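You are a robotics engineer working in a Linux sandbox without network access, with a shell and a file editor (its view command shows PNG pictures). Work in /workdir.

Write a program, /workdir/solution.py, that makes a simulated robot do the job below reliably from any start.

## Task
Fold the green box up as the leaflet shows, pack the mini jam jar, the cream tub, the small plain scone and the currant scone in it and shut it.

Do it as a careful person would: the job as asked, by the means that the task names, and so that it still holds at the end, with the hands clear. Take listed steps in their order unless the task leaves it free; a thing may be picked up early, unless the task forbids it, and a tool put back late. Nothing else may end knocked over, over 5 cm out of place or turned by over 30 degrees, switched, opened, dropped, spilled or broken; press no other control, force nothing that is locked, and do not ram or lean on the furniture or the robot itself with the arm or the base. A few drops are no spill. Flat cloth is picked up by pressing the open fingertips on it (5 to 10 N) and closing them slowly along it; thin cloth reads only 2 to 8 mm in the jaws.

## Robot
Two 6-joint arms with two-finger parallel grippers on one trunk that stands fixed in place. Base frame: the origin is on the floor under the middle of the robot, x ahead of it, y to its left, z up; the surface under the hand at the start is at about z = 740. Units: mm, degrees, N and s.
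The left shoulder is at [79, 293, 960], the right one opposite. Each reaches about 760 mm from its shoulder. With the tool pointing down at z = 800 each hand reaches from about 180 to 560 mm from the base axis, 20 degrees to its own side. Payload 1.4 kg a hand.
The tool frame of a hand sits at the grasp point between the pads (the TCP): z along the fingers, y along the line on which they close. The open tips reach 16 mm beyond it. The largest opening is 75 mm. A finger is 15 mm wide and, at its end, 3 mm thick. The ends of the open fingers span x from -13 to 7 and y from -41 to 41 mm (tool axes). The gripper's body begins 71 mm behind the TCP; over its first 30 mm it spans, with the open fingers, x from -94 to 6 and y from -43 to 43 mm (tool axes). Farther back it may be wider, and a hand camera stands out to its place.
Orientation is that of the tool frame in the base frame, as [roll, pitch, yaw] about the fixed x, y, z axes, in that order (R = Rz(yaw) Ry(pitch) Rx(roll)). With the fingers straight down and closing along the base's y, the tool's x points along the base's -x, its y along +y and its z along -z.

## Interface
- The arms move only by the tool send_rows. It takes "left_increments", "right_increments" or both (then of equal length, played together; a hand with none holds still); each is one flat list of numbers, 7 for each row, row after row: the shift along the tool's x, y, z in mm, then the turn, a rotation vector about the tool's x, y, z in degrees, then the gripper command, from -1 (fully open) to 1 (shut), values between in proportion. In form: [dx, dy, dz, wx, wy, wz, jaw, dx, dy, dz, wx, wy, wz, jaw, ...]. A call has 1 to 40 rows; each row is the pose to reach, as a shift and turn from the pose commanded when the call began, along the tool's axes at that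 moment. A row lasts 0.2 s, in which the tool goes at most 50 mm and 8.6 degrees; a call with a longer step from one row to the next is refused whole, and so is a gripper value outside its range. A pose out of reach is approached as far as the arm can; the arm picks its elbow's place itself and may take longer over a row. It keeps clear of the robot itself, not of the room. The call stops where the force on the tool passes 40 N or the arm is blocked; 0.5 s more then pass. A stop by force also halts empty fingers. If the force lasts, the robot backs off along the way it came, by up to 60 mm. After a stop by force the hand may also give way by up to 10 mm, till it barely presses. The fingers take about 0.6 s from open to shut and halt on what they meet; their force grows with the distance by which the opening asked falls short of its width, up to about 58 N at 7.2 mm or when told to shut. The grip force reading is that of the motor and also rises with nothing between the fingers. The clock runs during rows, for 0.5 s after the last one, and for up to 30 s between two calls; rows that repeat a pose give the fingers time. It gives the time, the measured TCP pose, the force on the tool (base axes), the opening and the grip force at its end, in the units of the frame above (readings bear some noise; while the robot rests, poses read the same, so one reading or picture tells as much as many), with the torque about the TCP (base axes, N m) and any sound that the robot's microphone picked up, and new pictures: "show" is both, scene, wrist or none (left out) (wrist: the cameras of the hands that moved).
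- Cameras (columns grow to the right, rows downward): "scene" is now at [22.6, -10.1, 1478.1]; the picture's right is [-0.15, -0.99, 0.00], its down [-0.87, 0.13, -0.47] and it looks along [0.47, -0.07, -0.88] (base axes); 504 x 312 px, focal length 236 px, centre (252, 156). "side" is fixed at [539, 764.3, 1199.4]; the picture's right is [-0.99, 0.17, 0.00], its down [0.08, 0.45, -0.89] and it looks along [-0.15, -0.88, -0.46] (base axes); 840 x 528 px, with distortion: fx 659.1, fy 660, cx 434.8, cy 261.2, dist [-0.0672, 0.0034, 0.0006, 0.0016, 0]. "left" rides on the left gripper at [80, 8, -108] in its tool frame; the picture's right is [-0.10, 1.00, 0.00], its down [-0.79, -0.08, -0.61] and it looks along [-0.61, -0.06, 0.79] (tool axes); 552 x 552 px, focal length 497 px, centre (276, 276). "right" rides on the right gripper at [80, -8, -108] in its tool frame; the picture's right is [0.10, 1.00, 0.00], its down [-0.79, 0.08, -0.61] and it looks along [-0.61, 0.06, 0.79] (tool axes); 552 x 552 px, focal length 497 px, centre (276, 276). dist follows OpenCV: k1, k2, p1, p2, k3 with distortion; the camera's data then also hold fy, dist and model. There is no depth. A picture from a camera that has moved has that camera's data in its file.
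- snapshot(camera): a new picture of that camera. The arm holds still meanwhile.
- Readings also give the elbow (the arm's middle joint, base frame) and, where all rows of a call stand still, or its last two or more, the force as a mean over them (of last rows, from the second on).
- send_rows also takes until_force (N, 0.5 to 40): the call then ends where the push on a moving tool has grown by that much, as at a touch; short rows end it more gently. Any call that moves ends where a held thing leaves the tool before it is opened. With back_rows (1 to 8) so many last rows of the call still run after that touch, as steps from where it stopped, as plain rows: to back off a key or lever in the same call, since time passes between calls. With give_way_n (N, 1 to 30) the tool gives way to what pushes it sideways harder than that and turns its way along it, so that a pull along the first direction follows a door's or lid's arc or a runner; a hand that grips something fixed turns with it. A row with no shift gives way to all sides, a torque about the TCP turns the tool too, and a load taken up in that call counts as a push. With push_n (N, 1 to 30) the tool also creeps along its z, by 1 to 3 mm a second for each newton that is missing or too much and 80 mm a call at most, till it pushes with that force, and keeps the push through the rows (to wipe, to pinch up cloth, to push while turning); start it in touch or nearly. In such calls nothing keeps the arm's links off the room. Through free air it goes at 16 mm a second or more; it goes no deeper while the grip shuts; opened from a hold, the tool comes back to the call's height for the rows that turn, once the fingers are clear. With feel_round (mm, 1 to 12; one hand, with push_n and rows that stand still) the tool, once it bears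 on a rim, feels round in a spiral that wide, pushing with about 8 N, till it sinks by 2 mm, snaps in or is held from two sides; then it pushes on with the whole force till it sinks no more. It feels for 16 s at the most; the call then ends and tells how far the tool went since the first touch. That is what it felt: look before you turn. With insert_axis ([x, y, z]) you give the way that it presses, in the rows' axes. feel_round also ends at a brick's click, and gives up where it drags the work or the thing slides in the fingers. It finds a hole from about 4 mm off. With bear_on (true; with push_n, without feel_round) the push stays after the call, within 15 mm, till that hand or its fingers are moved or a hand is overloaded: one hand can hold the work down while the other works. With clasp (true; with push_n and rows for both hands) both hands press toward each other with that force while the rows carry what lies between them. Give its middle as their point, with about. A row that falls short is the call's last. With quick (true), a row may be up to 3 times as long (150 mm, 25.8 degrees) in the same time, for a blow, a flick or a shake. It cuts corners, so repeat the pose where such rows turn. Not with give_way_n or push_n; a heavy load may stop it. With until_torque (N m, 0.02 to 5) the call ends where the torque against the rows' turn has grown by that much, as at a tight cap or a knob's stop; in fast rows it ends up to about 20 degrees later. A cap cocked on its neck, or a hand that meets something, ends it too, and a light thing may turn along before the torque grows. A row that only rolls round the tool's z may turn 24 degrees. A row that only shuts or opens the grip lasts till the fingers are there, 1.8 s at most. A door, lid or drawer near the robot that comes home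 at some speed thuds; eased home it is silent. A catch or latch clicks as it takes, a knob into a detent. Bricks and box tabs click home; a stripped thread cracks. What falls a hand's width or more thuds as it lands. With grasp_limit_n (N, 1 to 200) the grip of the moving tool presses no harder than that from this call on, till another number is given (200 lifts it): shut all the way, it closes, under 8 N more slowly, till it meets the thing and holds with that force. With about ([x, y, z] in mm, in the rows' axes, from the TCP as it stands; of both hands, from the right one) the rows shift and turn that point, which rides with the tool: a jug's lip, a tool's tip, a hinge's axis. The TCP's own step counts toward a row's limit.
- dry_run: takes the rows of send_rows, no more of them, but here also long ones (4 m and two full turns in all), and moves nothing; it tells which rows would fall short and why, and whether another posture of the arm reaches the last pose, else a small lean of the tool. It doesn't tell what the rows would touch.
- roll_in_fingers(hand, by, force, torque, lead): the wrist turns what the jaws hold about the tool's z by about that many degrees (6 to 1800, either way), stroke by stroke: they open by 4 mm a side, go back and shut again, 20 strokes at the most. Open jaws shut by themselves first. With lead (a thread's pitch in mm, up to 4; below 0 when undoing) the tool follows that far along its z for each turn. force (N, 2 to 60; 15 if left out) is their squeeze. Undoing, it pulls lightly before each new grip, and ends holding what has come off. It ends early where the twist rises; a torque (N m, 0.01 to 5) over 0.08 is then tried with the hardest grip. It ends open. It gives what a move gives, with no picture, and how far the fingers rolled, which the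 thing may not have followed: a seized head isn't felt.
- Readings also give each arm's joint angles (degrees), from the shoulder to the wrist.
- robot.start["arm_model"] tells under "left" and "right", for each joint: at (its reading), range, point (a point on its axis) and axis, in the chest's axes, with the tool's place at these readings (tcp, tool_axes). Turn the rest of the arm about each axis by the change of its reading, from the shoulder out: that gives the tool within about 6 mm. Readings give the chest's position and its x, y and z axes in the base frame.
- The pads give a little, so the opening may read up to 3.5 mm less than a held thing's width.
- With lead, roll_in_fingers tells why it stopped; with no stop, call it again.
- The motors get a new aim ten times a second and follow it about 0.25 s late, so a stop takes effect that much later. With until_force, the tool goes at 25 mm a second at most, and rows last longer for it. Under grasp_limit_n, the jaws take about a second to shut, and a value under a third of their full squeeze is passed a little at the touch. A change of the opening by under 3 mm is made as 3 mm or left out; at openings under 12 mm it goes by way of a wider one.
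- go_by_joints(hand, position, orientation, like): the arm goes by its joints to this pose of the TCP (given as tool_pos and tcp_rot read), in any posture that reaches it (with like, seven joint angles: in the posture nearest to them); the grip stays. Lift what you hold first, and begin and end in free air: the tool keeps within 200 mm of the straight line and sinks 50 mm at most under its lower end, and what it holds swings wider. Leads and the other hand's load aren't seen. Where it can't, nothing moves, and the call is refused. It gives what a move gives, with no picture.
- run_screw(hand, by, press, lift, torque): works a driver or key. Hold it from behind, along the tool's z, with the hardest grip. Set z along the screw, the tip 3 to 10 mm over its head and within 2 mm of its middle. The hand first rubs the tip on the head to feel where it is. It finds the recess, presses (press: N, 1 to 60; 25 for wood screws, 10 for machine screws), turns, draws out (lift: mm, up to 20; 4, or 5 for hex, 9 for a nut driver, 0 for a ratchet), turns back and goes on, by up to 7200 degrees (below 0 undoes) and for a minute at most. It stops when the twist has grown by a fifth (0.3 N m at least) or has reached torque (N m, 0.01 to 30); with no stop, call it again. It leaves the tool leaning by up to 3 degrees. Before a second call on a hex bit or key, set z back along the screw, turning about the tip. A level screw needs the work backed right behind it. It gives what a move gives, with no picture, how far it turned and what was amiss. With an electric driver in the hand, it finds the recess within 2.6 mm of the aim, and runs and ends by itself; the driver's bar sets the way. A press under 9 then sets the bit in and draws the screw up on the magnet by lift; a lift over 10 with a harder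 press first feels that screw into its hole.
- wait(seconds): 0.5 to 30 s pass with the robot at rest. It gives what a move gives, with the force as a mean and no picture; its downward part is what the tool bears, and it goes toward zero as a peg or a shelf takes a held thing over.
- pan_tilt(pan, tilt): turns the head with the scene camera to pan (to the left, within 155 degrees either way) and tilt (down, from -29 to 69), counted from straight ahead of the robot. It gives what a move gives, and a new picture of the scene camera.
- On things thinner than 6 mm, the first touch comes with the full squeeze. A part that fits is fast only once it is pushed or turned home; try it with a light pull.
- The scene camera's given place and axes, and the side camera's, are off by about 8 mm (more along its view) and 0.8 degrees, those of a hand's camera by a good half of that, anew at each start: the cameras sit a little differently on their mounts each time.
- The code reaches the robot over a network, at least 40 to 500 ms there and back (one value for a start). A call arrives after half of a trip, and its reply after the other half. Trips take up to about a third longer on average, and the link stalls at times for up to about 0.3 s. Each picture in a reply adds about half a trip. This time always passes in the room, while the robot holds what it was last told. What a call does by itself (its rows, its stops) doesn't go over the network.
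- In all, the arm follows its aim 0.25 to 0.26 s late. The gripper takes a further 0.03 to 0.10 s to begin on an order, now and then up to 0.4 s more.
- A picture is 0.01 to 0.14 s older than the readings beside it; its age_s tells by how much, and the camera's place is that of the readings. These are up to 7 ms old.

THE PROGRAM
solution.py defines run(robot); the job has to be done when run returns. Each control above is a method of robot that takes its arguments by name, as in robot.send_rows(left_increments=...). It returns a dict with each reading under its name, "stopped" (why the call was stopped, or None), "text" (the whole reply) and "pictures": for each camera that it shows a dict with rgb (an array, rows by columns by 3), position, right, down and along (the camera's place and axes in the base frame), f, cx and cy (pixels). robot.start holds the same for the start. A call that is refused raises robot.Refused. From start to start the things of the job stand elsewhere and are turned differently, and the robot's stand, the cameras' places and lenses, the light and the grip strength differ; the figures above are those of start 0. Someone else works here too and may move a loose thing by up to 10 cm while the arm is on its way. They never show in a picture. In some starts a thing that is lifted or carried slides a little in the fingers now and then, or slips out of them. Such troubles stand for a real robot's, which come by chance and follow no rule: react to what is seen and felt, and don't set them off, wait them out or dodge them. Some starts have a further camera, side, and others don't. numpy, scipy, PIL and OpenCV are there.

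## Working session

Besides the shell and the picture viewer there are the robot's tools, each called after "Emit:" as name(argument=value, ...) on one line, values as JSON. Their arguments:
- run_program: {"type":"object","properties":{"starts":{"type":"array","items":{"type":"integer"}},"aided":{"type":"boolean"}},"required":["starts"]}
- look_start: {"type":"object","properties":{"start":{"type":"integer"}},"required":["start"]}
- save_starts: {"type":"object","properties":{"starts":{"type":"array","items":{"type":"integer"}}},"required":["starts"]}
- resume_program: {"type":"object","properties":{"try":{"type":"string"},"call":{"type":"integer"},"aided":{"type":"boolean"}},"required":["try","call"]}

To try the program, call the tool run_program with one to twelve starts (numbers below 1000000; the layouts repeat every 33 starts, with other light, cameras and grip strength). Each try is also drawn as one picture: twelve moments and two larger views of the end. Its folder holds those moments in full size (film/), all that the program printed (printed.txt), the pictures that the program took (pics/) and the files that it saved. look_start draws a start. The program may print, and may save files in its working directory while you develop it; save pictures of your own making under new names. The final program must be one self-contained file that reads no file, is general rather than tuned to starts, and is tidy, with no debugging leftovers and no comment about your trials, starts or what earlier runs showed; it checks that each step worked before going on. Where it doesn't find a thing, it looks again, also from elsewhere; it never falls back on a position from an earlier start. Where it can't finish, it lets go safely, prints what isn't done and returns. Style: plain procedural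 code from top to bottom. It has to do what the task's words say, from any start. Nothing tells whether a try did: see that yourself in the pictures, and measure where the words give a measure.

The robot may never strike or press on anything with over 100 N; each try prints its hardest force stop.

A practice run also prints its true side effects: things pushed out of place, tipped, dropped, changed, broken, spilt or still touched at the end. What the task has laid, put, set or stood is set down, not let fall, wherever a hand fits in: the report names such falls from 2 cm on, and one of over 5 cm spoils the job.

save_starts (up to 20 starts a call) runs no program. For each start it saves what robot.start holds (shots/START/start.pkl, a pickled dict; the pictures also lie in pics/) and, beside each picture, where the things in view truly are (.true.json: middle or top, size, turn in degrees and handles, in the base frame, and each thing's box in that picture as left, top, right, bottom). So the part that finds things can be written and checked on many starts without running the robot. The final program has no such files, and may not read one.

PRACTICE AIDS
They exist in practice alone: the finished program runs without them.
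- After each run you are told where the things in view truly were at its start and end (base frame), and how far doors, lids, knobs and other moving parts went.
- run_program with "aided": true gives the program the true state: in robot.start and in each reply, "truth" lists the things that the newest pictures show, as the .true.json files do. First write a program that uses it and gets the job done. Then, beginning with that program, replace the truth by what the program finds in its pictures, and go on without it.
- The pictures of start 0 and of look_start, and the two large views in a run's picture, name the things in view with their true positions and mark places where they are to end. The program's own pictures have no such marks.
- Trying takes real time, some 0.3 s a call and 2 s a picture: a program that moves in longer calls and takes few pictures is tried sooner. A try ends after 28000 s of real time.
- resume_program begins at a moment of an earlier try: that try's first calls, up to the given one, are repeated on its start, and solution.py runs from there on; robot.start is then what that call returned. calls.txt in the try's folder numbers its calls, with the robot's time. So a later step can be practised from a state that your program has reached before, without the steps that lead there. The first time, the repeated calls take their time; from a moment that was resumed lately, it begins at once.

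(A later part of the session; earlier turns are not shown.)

```bash
cd /workdir && cat src/c_move.py src/d_see.py
```

```text
# ---------------------------------------------------------------- moving

def pose(x, y, z, yaw=0, lean=(0, 0), gap=0, finger=0, push=(0, 0, 0), bear=0):
    """A hand's pose. At yaw 0 its camera is toward the robot and its jaws close along x; lean tips
    its body toward x and y. The place is that of the middle between the fingertips, or with finger
    1 or -1 that of the inner edge of the fingertip that is on the right or left at yaw 0.
    push is the force in N with which that point is to bear on what it meets there, or with bear the
    point that lies so far up the fingers."""
    return np.array([x, y, z, yaw, *lean, gap, finger, *push, bear], float)


def pose_of(point, axes, gap=0, finger=0, push=(0, 0, 0), bear=0):
    """The pose with the tool's axes as given."""
    up = -axes[:, 2]
    lean = up[:2] * np.degrees(np.arccos(min(up[2], 1))) / max(np.linalg.norm(up[:2]), 1e-9)
    level = turn([lean[1], -lean[0], 0]) @ axes
    yaw = np.degrees(np.arctan2(level[0, 0], -level[1, 0]))
    return pose(*point, yaw, lean, gap, finger, push, bear)


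def changed(p, shift=(0, 0, 0), z=None, gap=None, push=(0, 0, 0)):
    p = p.copy()
    p[:3] += shift
    p[8:11] = push
    p[2], p[6] = p[2] if z is None else z, p[6] if gap is None else gap
    return p


def on_box(p):
    """A pose given in the box frame, in the table frame."""
    x, y, yaw = S.x[BOX]
    return np.r_[turned(p[:2], yaw) + (x, y), p[2], p[3] + yaw, turned(p[4:6], yaw), p[6:8],
                 turned(p[8:10], yaw), p[10:]]


def to_box(point):
    return np.r_[turned(point[:2] - S.x[BOX][:2], -S.x[BOX][2]), point[2:3]]


def tip_offset(p):
    return np.array([2, -p[7] * p[6] / 2, 16])


def tool_pose(p):
    axes = turn([-p[5], p[4], 0]) @ turn(Z * p[3]) @ FINGERS_DOWN
    return p[:3] - axes @ tip_offset(p), axes


def tip(hand):
    """Where the point of the hand that its last pose named has truly got to."""
    place, axes = true_pose(hand)
    return place + axes @ tip_offset(S.arm[hand].goal)


def joints_for(hand, p, near=None):
    if near is None:
        out = p[:2] - S.arm[hand].links[0][:2]
        heading = -SIDE[hand] * np.degrees(np.arctan2(out[0], out[1]))
        near = np.array([heading, 30, 90, 60, 90, 0.0])
        near[5] = heading - SIDE[hand] * p[3]
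    return solve_joints(hand, *tool_pose(p), near, arm_errors(hand))


def nearest_joints(hand, p, near):
    """Joint angles for a pose. Where their limits do not allow it, the tool's turn gives way."""
    joints, margin = joints_for(hand, p, near)
    if margin > 3:
        return joints
    low, high = S.arm[hand].limits.T + [[3], [-3]]
    joints, axes = np.clip(near, low, high), tool_pose(p)[1]
    for _ in range(30):
        place, got_axes, points, joint_axes, _ = chain(hand, joints, arm_errors(hand))
        place = place + got_axes @ tip_offset(p)
        miss = np.r_[p[:3] - place, 0.3 * turn_vector(axes @ got_axes.T), np.zeros(6)]
        slope = np.r_[np.radians(np.cross(joint_axes, place - points)).T, 0.3 * joint_axes.T, 0.1 * np.eye(6)]
        step = lsq_linear(slope, miss, (np.maximum(low - joints, -10), np.minimum(high - joints, 10)), "bvls").x
        joints = joints + step
        if abs(step).max() < 0.03:
            break
    note_bend(hand, p, miss)  #DEV
    if np.linalg.norm(miss[:3]) > 6:
        raise Failed(f"the {hand} hand does not reach {p[:3].round()}")
    return joints


def reaches(hand, *poses, margin=4):
    return all(joints_for(hand, p)[1] > margin for p in poses)


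def hand_spheres(hand, p):
    return body_spheres(hand, joints_for(hand, p)[0], p[6])


def hands_apart(left, right):
    """How near the two arms come to each other in these poses."""
    a, b = hand_spheres("left", left), hand_spheres("right", right)
    return (np.linalg.norm(a[:, None, :3] - b[:, :3], axis=2) - a[:, 3:] - b[:, 3]).min()


def call(name, **arguments):
    reply = getattr(S.robot, name)(**arguments)
    S.calls += 1  #DEV
    note_truth(reply)  #DEV
    if "left_tool_pos" in reply:
        S.reply = reply
    return reply


def jump(hand, p):
    """Go by the joints through free air. This also fixes the pose that later rows start from."""
    arm = S.arm[hand]
    joints = joints_for(hand, p)[0]
    place, axes = chain(hand, joints)[:2]
    angles = Rotation.from_matrix(TABLE_AXES.T @ axes).as_euler("xyz", degrees=True)
    call("go_by_joints", hand=hand, position=(TABLE_AXES.T @ place + TABLE_ORIGIN).tolist(),
         orientation=angles.tolist(), like=np.insert(joints, 2, 0).tolist())
    arm.way = np.sign(joints - arm.joints)
    arm.command, arm.joints, arm.goal, arm.unsure = (place, axes), joints, changed(p, gap=arm.goal[6]), False


def plan_rows(hand, poses, step, spin):
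    """Rows along straight lines through the poses, led so as to make up for the joints' friction.
    Fast ones slow down at the end, or the soft arm would swing."""
    arm = S.arm[hand]
    here, joints, way, rows = arm.goal, arm.joints, arm.way, []
    for number, there in enumerate(poses, 1):
        (a, a_axes), (b, b_axes) = tool_pose(here), tool_pose(there)
        swing = np.linalg.norm(turn_vector(b_axes @ a_axes.T))
        length = np.linalg.norm(b - a) + 2.5 * np.linalg.norm(there[8:11] - here[8:11])
        count = int(max(length / step, max(swing, abs(there[3] - here[3])) / spin)) + 1
        slowing = number == len(poses) and length > 30 and step > 19
        for share in 1 - np.linspace(1, 0, count * (1 + slowing) + 1)[1:] ** (1 + slowing):
            p = here + (there - here) * share
            solved = nearest_joints(hand, p, joints)
            points, axes = chain(hand, solved, arm_errors(hand))[2:4]
            levers = p[:3] - p[11] * tool_pose(p)[1][:, 2] - points
            solved = solved + np.degrees(np.cross(axes, levers) @ p[8:11] / STIFFNESS)
            solved = np.clip(solved, arm.limits[:, 0] + 1.5, arm.limits[:, 1] - 1.5)
            way, joints = np.clip(way + (solved - joints) / 0.1, -1, 1), solved
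            command = chain(hand, joints + SERVO_BIAS + (FRICTION_LAG + BACKLASH) * way)[:2]
            last = rows[-1][0] if rows else arm.command
            shift, swing = command[0] - last[0], turn_vector(command[1] @ last[1].T)
            parts = int(max(np.linalg.norm(shift) / 49, np.linalg.norm(swing) / 8.5)) + 1
            rows += [((last[0] + shift * i / parts, turn(swing * i / parts) @ last[1]), p, joints, way)
                     for i in range(1, parts + 1)]
        here = there
        note_room(hand, there)  #DEV
    return rows


def move_both(paths, step=30, spin=6, **options):
    """Play a path for each named hand. Returns False where the robot ended the call early."""
    plans = {hand: plan_rows(hand, poses, step, spin) for hand, poses in paths.items()}
    total = max(map(len, plans.values()))
    for first in range(0, total, 40):
        arguments, last = {}, min(first + 40, total)
        for hand, rows in plans.items():
            arm, numbers = S.arm[hand], []
            place, axes = arm.command
            for k in range(first, last):
                arm.command, arm.goal, arm.joints, arm.way = rows[min(k, len(rows) - 1)]
                numbers += [*(arm.command[0] - place) @ axes, *turn_vector(axes.T @ arm.command[1]),
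                            np.clip(1 - arm.goal[6] / 37.5, -1, 1)]
            arguments[hand + "_increments"] = [float(n) for n in numbers]
        reply = call("send_rows", **arguments, **options)
        short = re.search(r"as far as the arm can: row (\d+)", reply["text"])
        if reply["stopped"] or short:
            log("STOP", where(), reply["stopped"], [l for l in reply["text"].split("\n") if "short" in l])  #DEV
            for hand, rows in plans.items():
                arm = S.arm[hand]
                if short:
                    arm.command, arm.goal, arm.joints, arm.way = rows[min(first + int(short[1]), len(rows)) - 1]
                else:
                    take_stock(hand)
                arm.unsure = True
            return False
    note_move(plans)  #DEV
    return True


def move(hand, *poses, **options):
    return move_both({hand: poses}, **options)


def give(hand):
    """The matrix of how many mm the point of the hand yields for each newton."""
    points, axes = chain(hand, S.arm[hand].joints)[2:4]
    levers = np.cross(axes, here(hand)[:3] - points)
    return levers.T @ (levers / STIFFNESS[:, None])


def steer(hand, poses, most=4):
    """Go through poses against a load, adding to their push what it takes to get there."""
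    extra = np.zeros(3)
    for p in poses:
        for _ in range(3):
            move(hand, changed(p, push=p[8:11] + extra), step=8)
            lag = p[:3] - tip(hand)
            state(hand, (p[8:11].round(1), extra.round(1))); peek("", hand)  #DEV
            extra = np.clip(extra + 0.6 * np.linalg.solve(give(hand) + np.eye(3), lag), -most, most)
            if np.linalg.norm(lag) < 4.5:
                break
    return np.linalg.norm(lag)


def sweep(hand, pose_at, angle, end, force, rise=0.05, most=9, stride=13):
    """Push a panel round from one angle to another. The arm is soft, so it is told both the place
    and the push, which grows by the rise for each degree and by what the hand still lags.
    Returns the last push."""
    for _ in range(int((end - angle) / stride) + 6):
        goal = min(angle + stride, end)
        p, way = pose_at(goal), (pose_at(goal + 0.5) - pose_at(goal - 0.5))[:3]
        pace = np.linalg.norm(way)
        way, force = way / pace, min(force + rise * (goal - angle), most)
        if not move(hand, changed(p, push=p[8:11] + way * force), step=14):
            break
        lag = (p[:3] - tip(hand)) @ way
        log("sweep", round(goal), "lag", round(lag, 1), "force", round(force, 1), to_box(tip(hand)))  #DEV
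        angle = goal - lag / pace
        if angle > end - 3 or (goal, force) == (end, most):
            break
        force = np.clip(force + 0.7 * lag / (way @ give(hand) @ way), 0, most)
    return force


def take_stock(hand):
    """Take the pose that the arm reads for the one it was last told."""
    arm = S.arm[hand]
    place, axes = true_pose(hand)
    arm.goal = pose_of(place + axes @ tip_offset(arm.goal), axes, *arm.goal[6:8])
    arm.command, arm.joints = read_pose(hand), read_joints(hand)


def here(hand):
    return S.arm[hand].goal.copy()


def set_up(robot):
    S.robot, S.reply = robot, robot.start
    S.calls = 0  #DEV
    S.x = np.zeros(SIZE)
    S.cov = np.diag(np.r_[ARM_SPREAD, ARM_SPREAD, [8] * 3, [0.8] * 3, np.zeros(SIZE - 70)] ** 2)
    S.arm = {hand: make_arm(hand) for hand in HANDS}
    S.things, S.packed, S.held = {}, [], None
    for hand, arm in S.arm.items():
        arm.goal = pose(0, 0, 0, gap=75)
        take_stock(hand)
        place, axes = read_pose(hand)
        eye, view = given_camera(S.reply["pictures"][hand])
        arm.mount = ((eye - place) @ axes, axes.T @ view)


# ---------------------------------------------------------------- seeing the box

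def given_camera(picture):
    view = Rotation.from_matrix(np.array([picture[k] for k in ("right", "down", "along")]).T)
    return TABLE_AXES @ (np.array(picture["position"]) - TABLE_ORIGIN), TABLE_AXES @ view.as_matrix()


def project(shot, points):
    local = (points - shot.eye) @ shot.view
    return local[..., :2] / np.maximum(local[..., 2:], 1) * shot.f + shot.centre


def rays(shot, pixels):
    flat = (np.asarray(pixels, float) - shot.centre) / shot.f
    return np.concatenate([flat, np.ones_like(flat[..., :1])], -1) @ shot.view.T


def sample(image, pixels, outside=0.0):
    return ndimage.map_coordinates(image, [pixels[..., 1] - 0.5, pixels[..., 0] - 0.5], np.float32,
                                   order=1, cval=outside)


def aim_camera(shot):
    """Set a picture's camera by the estimate, and how its place and turn depend on the estimate."""
    slope = np.zeros((6, SIZE))
    if shot.camera == "scene":
        shot.eye, shot.view = shot.given[0] + S.x[HEAD][:3], turn(S.x[HEAD][3:]) @ shot.given[1]
        slope[:, HEAD] = np.eye(6)
    else:
        errors, (offset, view) = arm_errors(shot.camera), S.arm[shot.camera].mount
        place, axes, points, joint_axes, frames = chain(shot.camera, shot.joints, errors)
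        shot.eye, shot.view = place + axes @ (offset + errors[26:29]), axes @ turn(errors[29:]) @ view
        turns = np.r_[joint_axes, [X, Y]]
        shifts = np.radians(np.cross(turns, shot.eye - np.r_[points, points[:1], points[:1]]))
        own = slope[:, ARM[shot.camera]:ARM[shot.camera] + 32]
        own[:, [0, 1, 2, 3, 4, 5, 24, 25]] = np.c_[shifts, turns].T
        own[:3, 6:24] = np.hstack([np.eye(3), *frames[:5]])
        own[:3, 26:29] = own[3:, 29:] = axes
    shot.slope = slope


def cover(shot, mask, spheres):
    depths = (spheres[:, :3] - shot.eye) @ shot.view[:, 2]
    for centre, radius, depth in zip(project(shot, spheres[:, :3]), spheres[:, 3], depths):
        if depth > radius and abs(centre).max() < 3000:
            stretch = np.sqrt(1 + np.sum(((centre - shot.centre) / shot.f) ** 2))
            cv2.circle(mask, np.int32(centre).tolist(), int(radius * shot.f / depth * stretch), 1, -1)


def robot_mask(shot):
    """Where the robot's own parts hide the table in a picture."""
    mask = np.zeros(shot.rgb.shape[:2], np.uint8)
    for hand in HANDS:
        gap = S.reply[hand + "_finger_gap"]
        if hand != shot.camera:
            cover(shot, mask, body_spheres(hand, link_angles(hand), gap) + (0, 0, 0, 6))
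            continue
        place, axes = true_pose(hand)
        parts = [[(8, y, z) for y in (-47, 47) for z in (-64, -80)] + [(-94, -47, -64), (-94, 47, -64)]]
        for s in (-1, 1):
            parts.append([(x, s * (gap / 2 + y), z) for x, thick, z in
                          ((8, 3, 16), (-5, 3, 16), (8, 25, -50), (8, 25, -66), (-94, 25, -50))
                          for y in (0, thick)])
        for part in parts:
            hull = cv2.convexHull(np.int32(project(shot, place + np.array(part) @ axes.T)))
            cv2.fillConvexPoly(mask, hull, 1)
            cv2.polylines(mask, [hull], True, 1, 14 if S.arm[hand].mounted else 50)
    return mask


def steady_picture(camera):
    """A picture taken once the arm has stopped swinging, which takes longer when it is stretched out."""
    if camera != "scene" and read_joints(camera)[2] < 65:
        call("wait", seconds=1.2)
    for _ in range(6):
        picture = call("snapshot", camera=camera)["pictures"][camera]
        if camera == "scene":
            break
        place, axes = read_pose(camera)
        if np.linalg.norm(place + axes @ S.arm[camera].mount[0] - given_camera(picture)[0]) < 1.8:
            break
        log("unsteady", np.linalg.norm(place + axes @ S.arm[camera].mount[0] - given_camera(picture)[0]))  #DEV
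        call("wait", seconds=0.8)
    return picture


def take(camera, picture=None):
    """A new picture with its camera, its greenness and what hides parts of it."""
    picture = picture or steady_picture(camera)
    shot = SimpleNamespace(camera=camera, rgb=np.asarray(picture["rgb"]), f=picture["f"],
                           centre=np.array([picture["cx"], picture["cy"]]), given=given_camera(picture),
                           joints=None if camera == "scene" else link_angles(camera))
    aim_camera(shot)
    smooth = cv2.GaussianBlur(shot.rgb.astype(np.float32), (0, 0), 0.7) + 4
    red, green, blue = smooth.transpose(2, 0, 1)
    shot.smooth = smooth
    shot.green = np.log(green / np.maximum(red, 0.9 * blue))
    shot.contrast = (green - red) / cv2.GaussianBlur(green, (0, 0), 8)
    shot.hidden = robot_mask(shot)
    return shot


def cast(eye, directions, frames):
    """How many lengths of each direction it is from the eye to each panel's nearer face."""
    rotations, shifts = frames
    starts = np.einsum("ki,kij->kj", eye - shifts, rotations)[:, None]
    ways = directions @ rotations
    reach = (np.sign(starts[..., 2]) * CARD / 2 - starts[..., 2]) / (ways[..., 2] + 1e-9)
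    hit = panel_at(starts + ways * reach[..., None]) == np.arange(len(NAMES))[:, None]
    return np.where(hit & (reach > 0), reach, np.inf)


def visible_edges(shot, frames):
    """The edge points that should show as a border of green: panels, points, pixels, normals."""
    rotations, shifts = frames[0][EDGE_PANEL], frames[1][EDGE_PANEL]
    middle = np.einsum("nij,nj->ni", rotations, EDGE_POINT) + shifts
    outward = np.einsum("nij,nj->ni", rotations, EDGE_NORMAL)
    face = rotations[:, :, 2] * np.sign(np.sum((shot.eye - middle) * rotations[:, :, 2], 1))[:, None]
    points = middle + face * CARD / 2
    pixels = project(shot, points)
    along = project(shot, points + np.cross(face, outward)) - pixels
    normals = along[:, ::-1] * (1, -1) / (np.linalg.norm(along, axis=1)[:, None] + 1e-9)
    spread = np.sum((project(shot, points + outward) - pixels) * normals, 1)
    normals *= np.sign(spread)[:, None]
    cut_width = np.sum((project(shot, points - face * CARD) - pixels) * normals, 1)
    depth = (points - shot.eye) @ shot.view[:, 2]
    keep = (depth > 30) & (abs(spread) * depth > 0.15 * shot.f) & (sample(shot.hidden, pixels, 1) == 0)
    keep = np.flatnonzero(keep)
    open_view = cast(shot.eye, rays(shot, pixels[keep]), frames).min(0) > depth[keep] - 5
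    beyond = cast(shot.eye, rays(shot, pixels[keep] + 1.5 * normals[keep]), frames).min(0)
    keep = keep[open_view & (np.isinf(beyond) | (EDGE_CUT[keep] & (cut_width[keep] > 2.5)))]
    return EDGE_PANEL[keep], points[keep], pixels[keep], normals[keep]


def edge_slopes(shot, x, frames, panels, points, pixels, normals):
    """How far each edge point moves along its normal with the camera, the box and each crease."""
    depth = (points - shot.eye) @ shot.view[:, 2]
    pull = np.c_[normals, -np.sum(normals * (pixels - shot.centre), 1) / shot.f]
    pull = (pull * (shot.f / depth)[:, None]) @ shot.view.T
    columns = [-pull, -np.radians(np.cross(points - shot.eye, pull)), pull[:, :2],
               np.radians(np.cross(points - (*x[BOX][:2], 0), pull))[:, 2:]]
    for k, name in enumerate(NAMES):
        _, point, axis, _ = PANELS[name]
        arm = points - (frames[0][k] @ (*point, 0) + frames[1][k])
        columns.append(np.radians(np.cross(arm, pull) @ (frames[0][k] @ axis)) * CARRIED[name][panels])
    return np.column_stack(columns)


def find_borders(shot, pixels, normals, ranges):
    """How far along its normal from each pixel green ends; nan where it does not within range."""
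    steps = np.arange(-int(ranges.max()) - 5, int(ranges.max()) + 6)
    line = pixels[:, None] + normals[:, None] * steps[:, None]
    green, contrast = sample(shot.green, line, np.nan), sample(shot.contrast, line, np.nan)
    inside = 2 if shot.camera == "scene" else 3
    fits = (green[:, 5 - inside:-5 - inside] > 0.13) & (np.minimum(green[:, 7:-3], green[:, 9:-1]) < 0.11)
    fits &= (sample(shot.hidden, line, 1)[:, 5:-5] == 0) & (abs(steps[5:-5]) <= ranges[:, None])
    drop = np.nan_to_num(contrast[:, 4:-6] - contrast[:, 6:-4])
    best = (drop * fits * (1 - 0.4 * abs(steps[5:-5]) / ranges[:, None])).argmax(1)
    best, rows = np.clip(best, 1, drop.shape[1] - 2), np.arange(len(pixels))
    before, peak, after = (drop[rows, best + k] for k in (-1, 0, 1))
    fine = np.clip((before - after) / np.minimum(2 * (before - 2 * peak + after), -1e-6), -0.5, 0.5)
    return np.where(fits[rows, best] & (peak > 0.04), steps[5:-5][best] + fine, np.nan)


def fit_box(shot, least=0.55):
    """Correct the whole estimate by the box's edges in a picture. Returns for each panel how many
    of its edge points were met and how many should show, or None where the picture does not fit."""
    link = np.r_[shot.slope, np.eye(SIZE)[BOX.start:]]
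    jitter = np.zeros(len(link))
    jitter[:6] = [0.2] * 3 + [0.03] * 3 if shot.camera == "scene" else [0.6] * 3 + [0.15] * 3
    prior = link @ S.cov @ link.T + np.diag(jitter ** 2)
    eye, view, change, unit = shot.eye, shot.view, np.zeros(len(link)), np.eye(len(link))
    for share in (2.5, 2, 1.5, 1, 0.7, 0.45, 0.3, 0.15, 0.07, 0, 0):
        x = np.r_[S.x[:BOX.start], S.x[BOX.start:] + change[6:]]
        shot.eye, shot.view = eye + change[:3], turn(change[3:6]) @ view
        frames = panel_frames(x)
        panels, points, pixels, normals = visible_edges(shot, frames)
        if len(panels) < 15:
            break
        slopes = edge_slopes(shot, x, frames, panels, points, pixels, normals)
        ranges = np.minimum(share * np.sqrt(np.sum(slopes @ prior * slopes, 1)), 40 * share) + 4
        offsets = find_borders(shot, pixels, normals, ranges)
        found = np.isfinite(offsets)
        slopes, ranges, target = slopes[found], ranges[found], offsets[found] + slopes[found] @ change
        for _ in range(4):
            miss = target - slopes @ change
            weights = 1 / (1 + (4 * miss / ranges) ** 2) / (ranges / 2.5) ** 2
            information = slopes.T @ (slopes * weights[:, None])
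            pull = np.linalg.solve(unit + information @ prior, slopes.T @ (weights * target))
            change = prior @ pull
    met = abs(offsets) < 2.5 if len(panels) >= 15 else np.zeros(0, bool)
    show_fit(shot, pixels, met, change, prior)  #DEV
    if met.sum() < max(15, least * len(met)):
        aim_camera(shot)
        return None
    gain = S.cov @ link.T
    S.x = S.x + gain @ pull
    S.cov = S.cov - gain @ np.linalg.solve(unit + information @ prior, information) @ gain.T
    S.cov = (S.cov + S.cov.T) / 2
    return {name: (met[panels == k].sum(), (panels == k).sum()) for k, name in enumerate(NAMES)}


def fit_fingertips(shot):
    """Find where a hand's camera sits from its open fingertips, seen against the green card."""
    hand, half = shot.camera, S.reply[shot.camera + "_finger_gap"] / 2 + 1.2
    offset, view = S.arm[hand].mount
    corners = np.array([(7.5, -half, 16), (7.5, half, 16)])

    def seen(errors):
        local = (corners - offset - errors[:3]) @ turn(errors[3:]) @ view
        return local[:, :2] / local[:, 2:] * shot.f + shot.centre

    index = np.arange(26, 32) + ARM[hand]
    found = []
    for column, row in seen(S.x[index]).astype(int):
        window = shot.green[row - 50:row + 60, column - 45:column + 45]
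        level = (np.percentile(window, 80) + np.percentile(window[-20:], 15)) / 2
        labels = ndimage.label(ndimage.binary_opening(window < level, np.ones((3, 3))))[0]
        finger = labels == np.bincount(labels[-1], minlength=2)[1:].argmax() + 1
        rows, columns = np.nonzero(finger)
        if len(rows) < 200 or rows.min() < 5 or finger[rows.min() + 8].sum() > 22:
            return False
        found.append((column - 44.5 + columns[rows < rows.min() + 4].mean(), row - 50 + rows.min()))
    for _ in range(2):
        slope = np.array([(seen(S.x[index] + e) - seen(S.x[index])).ravel() for e in np.eye(6)]).T
        gain = S.cov[:, index] @ slope.T
        gain = gain @ np.linalg.inv(slope @ gain[index] + 1.5 * np.eye(4))
        S.x = S.x + gain @ (found - seen(S.x[index])).ravel()
        S.cov = S.cov - gain @ slope @ S.cov[index]
    log("fingertips", hand, np.ravel(found), (found - seen(S.x[index])).ravel(), S.x[index])  #DEV
    S.arm[hand].mounted = True
    return True
```

```bash
cd /workdir && cat src/e_find.py src/f_carry.py
```

```text
# ---------------------------------------------------------------- seeing the table

# Radius and height of each kind of thing, the height of its coloured top, and the grip for it.
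KINDS = {"jar": (21.5, 42, 38, 20), "tub": (26, 35, 33, 10), "scone": (24.5, 36, 30, 4)}
THINGS = {"jar": "jar", "tub": "tub", "first scone": "scone", "second scone": "scone"}
CELL = 4.0
TABLE = np.stack(np.meshgrid(np.arange(-700, 700, CELL), np.arange(100, 900, CELL)), -1)


def disc(radius, cell):
    steps = np.arange(-int(radius / cell) - 1, int(radius / cell) + 2) * cell
    return np.clip((radius - np.hypot(*np.meshgrid(steps, steps))) / cell + 0.5, 0, 1).astype(np.float32)


def summed(image, kernel):
    return cv2.filter2D(np.float32(image), -1, kernel, borderType=cv2.BORDER_CONSTANT)


def plan_view(shot, places, z):
    """A picture laid out at a height: its red and its yellow beyond the wood's, and what shows."""
    pixels = project(shot, np.dstack([places, np.full(places.shape[:2], z)]))
    blur = 2 / (places[0, 1, 0] - places[0, 0, 0])
    red, green, blue = (cv2.GaussianBlur(sample(shot.smooth[..., k], pixels, 100), (0, 0), blur)
                        for k in range(3))
    red, yellow, seen = np.log(red / green), np.log(green / blue), sample(shot.hidden, pixels, 1) == 0
    wood = seen & (red > 0.08) & (red < 0.42) & (yellow > 0.28)
    tint = (np.median(red[wood]), np.median(yellow[wood])) if wood.mean() > 0.1 else (0.25, 0.5)
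    view = SimpleNamespace(red=red - tint[0], yellow=yellow - tint[1], seen=seen)
    view.wood = seen & (abs(view.red + 0.04) < 0.11) & (abs(view.yellow) < 0.15)
    view.card = seen & (sample(shot.green, pixels) > 0.13) & (view.yellow > -0.5)
    return view


def thing_scores(shot, kind, places):
    """How well the top of a thing of this kind fits at each place, and how cluttered it is there."""
    radius, _, top, _ = KINDS[kind]
    cell = places[0, 1, 0] - places[0, 0, 0]
    view = plan_view(shot, places, top)
    if kind == "tub":
        match = np.clip((-view.red - view.yellow - 0.85) / 0.15, 0, 1)
    elif kind == "jar":
        match = np.clip((view.red - view.yellow - 0.2) / 0.15, 0, 1) * (view.red > -0.06)
    else:
        plain = view.wood & (view.red > -0.06)
        around = summed(view.red * plain, disc(80, cell)) / (summed(plain, disc(80, cell)) + 1)
        match = np.clip((view.red - around - 0.01) / 0.06, 0, 1) * (view.yellow > -0.13) * (view.red < 0.3)
        radius -= 3
    match = match * view.seen
    clutter = view.seen & ~view.wood & (summed(view.card, disc(7, cell)) < 0.5)

    def share(image, inner, outer, least):
        parts = [summed(a, disc(outer, cell)) - (summed(a, disc(inner, cell)) if inner else 0)
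                 for a in (image, view.seen)]
        return parts[0] / np.maximum(parts[1], least * np.pi * (outer ** 2 - inner ** 2) / cell ** 2)

    return (share(match, 0, radius, 0.7) - share(match, radius + 3, radius + 16, 0.5),
            share(clutter, radius + 22, radius + 50, 0.5))


def spot_things(shot, kind, places, count, least):
    """The best places for so many things of a kind."""
    (fit, clutter), found = thing_scores(shot, kind, places), []
    scores = fit - (0.8 if shot.camera == "scene" else 0.3) * clutter
    while len(found) < count and scores.max() > least:
        away = np.linalg.norm(places - places[np.unravel_index(scores.argmax(), scores.shape)], axis=2)
        weights = np.maximum(fit - 0.85 * fit[away < 15].max(), 0) * (away < 15)
        found.append(np.tensordot(weights, places) / weights.sum())
        scores[away < 42] = 0
    return found


def find_blank(shot):
    """The place and turn at which the flat blank covers the picture's green best, and how well."""
    view = plan_view(shot, TABLE, CARD)
    green = np.where(view.card, 1.0, -1.0 * view.seen)
    steps = np.arange(-81, 82) * CELL
    square, best = np.stack(np.meshgrid(steps, steps), -1), (0, None)
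    for yaw in range(-180, 180, 3):
        shape = np.float32(panel_at(turned(square, -yaw)) >= 0)
        scores = summed(green, shape) / shape.sum()
        if scores.max() > best[0]:
            best = (scores.max(), (*TABLE[np.unravel_index(scores.argmax(), scores.shape)], yaw))
    return best


def on_blank(places, box, margin):
    """Which cells of the table's map lie within a margin of the flat blank."""
    inside = panel_at(turned(places - box[:2], -box[2])) >= 0
    return ndimage.distance_transform_edt(~inside) * CELL < margin


def map_room(shot):
    """Map how far each place is from the table's edges and from whatever else stands on it."""
    view = plan_view(shot, TABLE, 0)
    free = view.wood | on_blank(TABLE, S.x[BOX], 16)
    for place in S.things.values():
        shadow = shot.eye[:2] + (place - shot.eye[:2]) * shot.eye[2] / (shot.eye[2] - 20)
        free |= np.linalg.norm(TABLE - shadow, axis=2) < 52
    taken = ndimage.binary_opening(~free, np.ones((2, 2)))
    taken = ndimage.binary_closing(np.pad(taken, 9, "edge"), disc(28, CELL) > 0.5)[9:-9, 9:-9]
    S.floor_room = ndimage.distance_transform_edt(~taken) * CELL
    front = int(np.percentile(np.argmax(~taken[:, 100:250], axis=0), 70))
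    S.table_front = TABLE[front, 0, 1]
    S.table_end = TABLE[0, -1, 0] - CELL * np.median(np.argmax(~taken[front + 8:front + 70, ::-1], axis=1))
    taken[:front + 8] = False
    S.air_room = ndimage.distance_transform_edt(~(taken & ~ndimage.binary_dilation(~view.seen))) * CELL


def room(distances, places):
    cells = (np.asarray(places)[..., :2] - TABLE[0, 0]) / CELL
    return ndimage.map_coordinates(distances, [cells[..., 1:], cells[..., :1]], order=1, mode="nearest")[..., 0]


# ---------------------------------------------------------------- going about and looking

HEAD_TILT = 58


def eased(hand, p):
    """The pose, leant toward the hand's shoulder as far as its reach asks."""
    way = S.arm[hand].links[0][:2] - p[:2]
    for extra in range(0, 60, 5):
        leant = p.copy()
        leant[4:6] += extra * way / np.linalg.norm(way)
        if reaches(hand, leant, margin=6):
            return leant
    return p


def route(hand, p, height):
    """Poses that lead up to a height, across, and down to a pose."""
    start, end = (changed(q, z=max(q[2], height)) for q in (here(hand), p))
    count = int(np.linalg.norm(end[:3] - start[:3]) / 80) + 2
    return [eased(hand, q) for q in np.linspace(start, end, count)] + [p]


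def travel(hand, p, height=175):
    """Go to a pose by way of a height, and once more, higher up, if something is in the way."""
    for extra in (0, 60):
        if move(hand, *route(hand, p, height + extra), step=40, spin=7) or np.linalg.norm(tip(hand) - p[:3]) < 20:
            return
    raise Failed(f"the {hand} hand's way is barred")


def rest_pose(hand):
    return pose(SIDE[hand] * 415, 280, 280, 0, (0, -30), 75)


def rest(*hands):
    """Take hands out of the head camera's view of the table."""
    hands = [hand for hand in hands or HANDS if np.linalg.norm((here(hand) - rest_pose(hand))[:3]) > 30]
    if hands:
        move_both({hand: route(hand, rest_pose(hand), 175) for hand in hands}, step=40, spin=7)
    for hand in hands:
        if S.arm[hand].unsure:
            travel(hand, rest_pose(hand))
            jump(hand, rest_pose(hand))


def viewpoint(hand, target, height, yaw, lean=(0, 0), sight=(-78, 0, 124)):
    """A pose, with the fingertips at a height, from which a hand's camera sees a point."""
    way, best = S.arm[hand].links[0][:2] - target[:2], None
    for extra in range(0, 55, 5):
        p = pose(*target, yaw, lean + extra * way / np.linalg.norm(way), 75)
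        axes = tool_pose(p)[1]
        ray = axes @ sight
        eye = target + ray * (height - target[2] + (axes @ (78, 0, -124))[2]) / ray[2]
        p[:3] = eye + axes @ (-78, 0, 124)
        joints, margin = joints_for(hand, p)
        if ray[2] < -30 and margin > 7:
            best = p
            if joints[2] > 50:
                break
    return best


def look(*cameras):
    """Correct the estimate by new pictures. Returns the last one that fitted, if any."""
    fitted = None
    for camera in cameras:
        shot = take(camera)
        if camera != "scene" and not S.arm[camera].mounted and fit_fingertips(shot):
            shot = take(camera)
        fitted = shot if fit_box(shot) else fitted
    compare()  #DEV
    return fitted


def look_from(hand, point, height, yaw, lean=(0, 0), over=130):
    """Look at a point of the box with a hand's camera. The yaw is for the right hand."""
    s = SIDE[hand]
    p = viewpoint(hand, on_box(pose(*point))[:3], height, s * yaw, np.multiply(lean, (s, 1)))
    if p is None:
        return None
    travel(hand, p, max(over, height))
    return look(hand)


def locate_blank():
    """Find the flat blank with the head camera."""
    rest()
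    for _ in range(3):
        shot = take("scene")
        score, box = find_blank(shot)
        if score > 0.5:
            expect(BOX, box, [8, 8, 2], afresh=True)
            fit_box(shot)
            S.x[BOX.stop - 1] = wrap(S.x[BOX][2])
            compare()  #DEV
            return shot
    raise Failed("the flat box is not to be seen")


def calibrate():
    """Learn the arms' errors from pictures of the flat blank in several postures."""
    views = ((0, 20, 150, 0, (0, 0)), (60, -25, 110, 70, (0, 0)), (110, 15, 100, 0, (20, -10)),
             (0, -35, 90, 100, (0, -15)), (80, 105, 100, -30, (10, -25)))
    for hand, s in SIDE.items():
        for _ in range(3):
            locate_blank()
            seen = [look_from(hand, (*turned((s * x, y), -S.x[BOX][2]) + (0, 45), 0), height, yaw, lean)
                    for x, y, height, yaw, lean in views]
            if sum(shot is not None for shot in seen) > 1:
                break
        else:
            raise Failed(f"the {hand} hand's camera does not find the box")


# ---------------------------------------------------------------- picking and placing

TIPS_UP = 12


def spot_all(shot, names):
    """Note where the named things stand. Returns the names of those that did not show."""
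    missing = []
    for kind in KINDS:
        wanted = [name for name in names if THINGS[name] == kind]
        known = [S.things[name] for name in S.things if THINGS[name] == kind and name not in wanted]
        found = spot_things(shot, kind, TABLE, len(wanted) + len(known), 0.35) if wanted else []
        found = [p for p in found if all(np.linalg.norm(p - q) > 35 for q in known)][:len(wanted)]
        if len(found) == 2 and wanted[0] in S.things:
            found.sort(key=lambda p: np.linalg.norm(p - S.things[wanted[0]]))
        S.things.update(zip(wanted, found))
        missing += wanted[len(found):]
    log("spotted", {n: S.things[n].round() for n in names if n not in missing}, missing)  #DEV
    return missing


def find_things(names):
    """Find things with the head camera, turning it to either side if need be."""
    rest()
    missing = spot_all(take("scene"), names)
    for pan in (25, -25, 0) if missing else ():
        shot = take("scene", call("pan_tilt", pan=pan, tilt=HEAD_TILT)["pictures"]["scene"])
        missing = spot_all(shot, missing)
    if missing:
        raise Failed(f"the {missing[0]} is not to be seen")


def spot_closely(hand, name, span, least):
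    """Where a thing stands by a hand's camera, within a span of where it is thought to be."""
    steps = np.arange(-span - 75, span + 75, 1.5)
    places = S.things[name] + np.stack(np.meshgrid(steps, steps), -1)
    found = spot_things(take(hand), THINGS[name], places, 2, least)
    others = [S.things[other] for other in S.things if other != name]
    found = [p for p in found if abs(p - S.things[name]).max() < span
             and all(np.linalg.norm(p - q) > 25 for q in others)]
    log("close", name, [p - S.things[name] for p in found], found)  #DEV
    return found[0] if found else None


def grasp_pose(place, yaw, lean, gap=75, z=TIPS_UP):
    """Jaws round an upright thing, the hand leaning toward its camera, which stays off the table."""
    ahead = turned((0, np.interp(lean, (0, 21, 47, 51), (-4.6, 0, 5.8, 1))), yaw)
    return pose(*place + ahead, z + 2.2 * max(lean - 47, 0), yaw, turned((0, -lean), yaw), gap)


def crowding(hand, p, name):
    """By how many mm a hand in a pose comes too near to anything but the named thing."""
    joints, margin = joints_for(hand, p)
    if margin < 5 or not reaches(hand, changed(p, (0, 0, 50))):
        return np.inf
    spheres = body_spheres(hand, joints, p[6])
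    centres, radii = spheres[:-7, :3], spheres[:-7, 3]
    if platform_room(spheres) < 12 or (spheres[:, 0] + spheres[:, 3]).max() > S.table_end - 15:
        return np.inf
    gaps = [np.hypot(room(S.air_room, centres), np.maximum(centres[:, 2] - 145, 0)) - 12]
    gaps += [np.hypot(np.maximum(np.linalg.norm(centres[:, :2] - place, axis=1) - 26, 0),
                      np.maximum(centres[:, 2] - 42, 0)) - 6
             for other, place in S.things.items() if other != name]
    if crease("back") > 45:
        local = np.c_[turned(spheres[:, :2] - S.x[BOX][:2], -S.x[BOX][2]), spheres[:, 2]]
        for middle, half in (((0, 0, 0), (110, 65, 70)), ((0, 65, 0), (150, 8, 250))):
            gaps.append(np.linalg.norm(np.maximum(abs(local - middle) - half, 0), axis=1) - 8)
    return sum(max((spheres[:len(gap), 3] - gap).max(), 0) for gap in gaps)


def best_grasp(name, place, hands, leans):
    """Cost, hand, yaw and lean of the best way to hold a thing at a place."""
    options = []
    for hand in hands:
        out = place - S.arm[hand].links[0][:2]
        heading = np.degrees(np.arctan2(-out[0], out[1]))
        options += [(crowding(hand, grasp_pose(place, heading + twist, lean), name) + abs(twist) / 20
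                     + abs(lean - 22) / 15 + 4 * max(lean - 47, 0) + np.linalg.norm(out) / 200, hand, heading + twist, lean)
                    for twist in (0, 20, -20, 45, -45, 70, -70, 90, -90) for lean in leans]
    return min(options)


def holds(hand):
    return 22 < S.reply[hand + "_finger_gap"] < 66


def set_jaws(hand, gap, **options):
    move(hand, *[changed(here(hand), gap=gap)] * 6, **options)


def pick(name, hands, leans):
    """Take a thing up, looking for it anew if it has gone. Returns the hand and its lean."""
    for attempt in range(6):
        if attempt:
            find_things([name])
        cost, hand, yaw, lean = best_grasp(name, S.things[name], hands, leans)
        log("grasp", name, round(cost, 1), hand, round(yaw), lean)  #DEV
        if np.isinf(cost):
            return None
        rest(OTHER[hand])
        view = viewpoint(hand, np.r_[S.things[name], 30], 150, yaw, sight=(-45, 0, 124))
        travel(hand, view)
        place = spot_closely(hand, name, 60, 0.3)
        if place is None:
            continue
        S.things[name], p = place, grasp_pose(place, yaw, lean)
        if np.isinf(crowding(hand, p, name)):
            continue
        travel(hand, changed(p, z=58), 100)
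        if spot_closely(hand, name, 14, 0.2) is None:
            continue
        move(hand, p, step=12)
        if tip(hand)[2] < p[2] + 8:
            set_jaws(hand, 0, grasp_limit_n=KINDS[THINGS[name]][3])
            state(hand, "closed " + name)  #DEV
            move(hand, changed(p, z=58, gap=0), step=12)
            if holds(hand):
                S.held = hand, name, p
                return hand, lean
        set_jaws(hand, 75, grasp_limit_n=200)
    raise Failed(f"the {name} could not be picked up")


def bring(hand, *poses, step=22):
    """Take the held thing through poses. Returns whether it is still in the jaws."""
    poses = [changed(p, gap=0) for p in poses]
    if holds(hand) and not move(hand, *poses, step=step, spin=5):
        call("wait", seconds=1)
        if holds(hand):
            move(hand, poses[-1], step=step, spin=5)
    return holds(hand)


def carry(hand, name, p):
    """Carry the held thing to above a pose, no higher than need be."""
    for height in (66, 100, 160):
        poses = route(hand, changed(p, z=height), height)
        if all(crowding(hand, changed(q, gap=50), name) < 8 for q in poses[1:-2]):
            break
    return bring(hand, *poses)


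def set_down(hand, name, *poses):
    """Lower the held thing through poses and open the jaws. Returns whether it came along."""
    arrived = bring(hand, *poses[:-1], changed(poses[-1], -Z), step=12)
    state(hand, "put " + name)  #DEV
    set_jaws(hand, 2 * KINDS[THINGS[name]][0] + 10, grasp_limit_n=200)
    S.held = None
    move(hand, eased(hand, changed(here(hand), z=max(here(hand)[2], 60))), step=20)
    return arrived


# ---------------------------------------------------------------- making room

OUTLINE = EDGE_POINT[EDGE_CUT][::3, :2]
# Where leaning grippers come low while they fold: half width, and from and to in y.
WORK_ZONES = ((395, -100, 110), (330, -175, 215), (200, -260, 500))


def blank_crowding(box):
    """How badly the flat blank fits at a place."""
    points = turned(OUTLINE, box[2]) + box[:2]
    return (np.sum(np.maximum(18 - room(S.air_room, points), 0) ** 2)
            + np.sum(np.maximum(PLATFORM_Y + 10 - points[:, 1], 0) ** 2))


def choose_site():
    """Where the blank has room, and so have the hands that lean out to either side of it."""
    def cost(site):
        hands = np.array([(-315, 20), (315, 20), (130, 130)]) + site[:2]
        return (blank_crowding(site) + 8 * np.sum(np.maximum((90, 90, 50) - room(S.air_room, hands), 0) ** 2)
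                + 0.03 * site[0] ** 2 + 2 * (site[1] - 400) ** 2)

    return min((np.array([x, y, 0.0]) for x in range(-130, 101, 5) for y in (395, 400, 405)), key=cost)


def next_stage(box, site):
    """Where to drag the blank next on its way to the site."""
    way = np.r_[site[:2] - box[:2], wrap(site[2] - box[2])]
    stages = np.ceil(max(np.linalg.norm(way[:2]) / 60, abs(way[2]) / 16))
    if stages <= 1:
        return box + way
    shifts = [np.array([x, y, 0]) for x in range(-40, 41, 10) for y in range(-40, 41, 10)]
    return box + way / stages + min(shifts, key=lambda d: blank_crowding(box + way / stages + d) + d @ d)


def in_the_way(site, margin):
    """The cells of the table's map that the blank crosses on its way or that the folding needs."""
    box, cells = S.x[BOX], on_blank(TABLE, S.x[BOX], margin + 30)
    for _ in range(14):
        box = next_stage(box, site)
        cells |= on_blank(TABLE, box, margin + 35)
    x, y = (TABLE - site[:2]).transpose(2, 0, 1)
    for half, near, far in WORK_ZONES:
        cells |= (abs(x) < half + margin) & (y > near - margin) & (y < far + margin)
    return cells


def parking_place(name, barred, hand, lean):
    """Cost and pose of the nearest free place to which a hand with this lean can bring a thing."""
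    places = TABLE[::3, ::3].reshape(-1, 2)
    costs = np.linalg.norm(places - S.things[name], axis=1) / 20 + 1000 * barred[::3, ::3].ravel()
    costs += 5 * np.maximum(50 - room(S.floor_room, places), 0) + np.maximum(100 - room(S.air_room, places), 0)
    span = np.linalg.norm(places - S.arm[hand].links[0][:2], axis=1)
    costs += np.maximum(span - 455 - 4.5 * lean, 0) + np.maximum(span - 540, 0) / 10 + np.maximum(340 - places[:, 1], 0)
    for other in S.things.keys() - {name}:
        costs += 3 * np.maximum(110 - np.linalg.norm(places - S.things[other], axis=1), 0)
    options = [(best_grasp(name, places[k], [hand], [lean]), k) for k in np.argsort(costs)[:40:8]]
    (cost, _, yaw, _), k = min(options, key=lambda option: option[0][0] + costs[option[1]])
    return cost + costs[k], places[k], grasp_pose(places[k], yaw, lean)


def park(name, barred):
    """Move a thing out of the barred cells of the table's map."""
    for _ in range(5):
        grasps = [best_grasp(name, S.things[name], [hand], [lean])
                  for hand in HANDS for lean in (5, 14, 22, 32, 42, 47, 51)]
        plans = [(cost + parking_place(name, barred, hand, lean)[0], hand, lean)
                 for cost, hand, _, lean in grasps if cost < min(grasps)[0] + 12]
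        if not plans:
            raise Failed(f"the {name} is out of reach")
        cost, hand, lean = min(plans)
        if pick(name, [hand], [lean]):
            _, place, p = parking_place(name, barred, hand, lean)
            log("park", name, place, round(cost), lean)  #DEV
            carry(hand, name, p)
            if set_down(hand, name, p):
                S.things[name] = place
                return
        find_things([name])
    raise Failed(f"the {name} could not be moved")


def clear_site(site):
    """Move the things that are in the way of the folding."""
    for _ in range(8):
        find_things(list(THINGS))
        needed = in_the_way(site, 0)
        names = [name for name in THINGS if room(1.0 * needed, S.things[name]) > 0.5]
        if not names:
            return
        name = min(names, key=lambda n: best_grasp(n, S.things[n], HANDS, (22, 42))[0])
        park(name, in_the_way(site, 18))
    raise Failed("there is no room to fold the box")


def stroke(hand, a, b):
    """Poses at either end of a pressing fingertip's way between two points, or None where it has no room."""
    s = SIDE[hand]
    for yaw, out, ahead in ((0, 25, 0), (0, 20, -25), (90, 0, -25), (90, 0, 15)):
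        ends = [eased(hand, pose(*q, 3, s * yaw, (s * out, ahead))) for q in (a, b)]
        if all(q[1] > S.table_front + 25 and crowding(hand, q, None) < 12
               and platform_room(hand_spheres(hand, changed(q, (0, -25, -35)))) > 10 for q in ends):
            return ends
    return None


def drag(goal):
    """Slide the blank with a pressing fingertip of each hand. It follows them only in part, and turns
    with them only if they are far apart."""
    box = S.x[BOX].copy()
    first, last = box - 0.2 * (goal - box), box + (goal - box) * (1.05, 1.05, 1.4)
    ways = [[turned(spot, q[2]) + q[:2] for q in (first, last)]
            for spot in ((-165, 0), (165, 0), (0, 195), (0, -65), (-60, 70), (60, 70))]
    pairs = [(left, right) for left in ways for right in ways if min(right[k][0] - left[k][0] for k in (0, 1)) > 60]
    for left, right in sorted(pairs, key=lambda pair: -np.linalg.norm(pair[0][0] - pair[1][0])):
        pair = {"left": stroke("left", *left), "right": stroke("right", *right)}
        if all(pair.values()) and all(hands_apart(a, b) > 15 for a, b in zip(*pair.values())):
            break
    else:
        raise Failed("the hands do not reach the flat box")
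    log("pair", [q[0][:6].round() for q in pair.values()])  #DEV
    move_both({hand: route(hand, changed(a, z=12), 120) for hand, (a, b) in pair.items()}, step=35, spin=7)
    move_both({hand: [a, changed(a, push=-7 * Z)] for hand, (a, b) in pair.items()}, step=8)
    pull = {hand: 3.5 * (b - a)[:3] / max(np.linalg.norm((b - a)[:3]), 10) - 7 * Z for hand, (a, b) in pair.items()}
    count = int(max(np.linalg.norm((b - a)[:3]) for a, b in pair.values()) / 9) + 2
    move_both({hand: [changed(q, push=pull[hand]) for q in np.linspace(a, b, count)] + [changed(b, push=-7 * Z)]
               for hand, (a, b) in pair.items()}, step=12)
    move_both({hand: [b, changed(b, z=40)] for hand, (a, b) in pair.items()}, step=15)
    log("dragged", box, "->", goal)  #DEV


def bring_blank(site):
    """Drag the blank to the site, with its lid away from the robot."""
    for attempt in range(22):
        locate_blank()
        slack = 1 + attempt // 8
        if np.linalg.norm(S.x[BOX][:2] - site[:2]) < 9 * slack and abs(S.x[BOX][2]) < 3 * slack:
            return
        clear_site(site)
        drag(next_stage(S.x[BOX], site))
    raise Failed("the flat box could not be slid into place")


def get_ready():
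    """Look round, learn the arms' errors, and lay the blank out with room about it."""
    for hand in HANDS:
        jump(hand, rest_pose(hand))
    call("pan_tilt", pan=0, tilt=HEAD_TILT)
    calibrate()
    shot = locate_blank()
    find_things(list(THINGS))
    map_room(shot)
    site = choose_site()
    log("site", site)  #DEV
    save("cal")  #DEV
    bring_blank(site)
    calibrate()
    bring_blank(site)
    clear_site(site)
```

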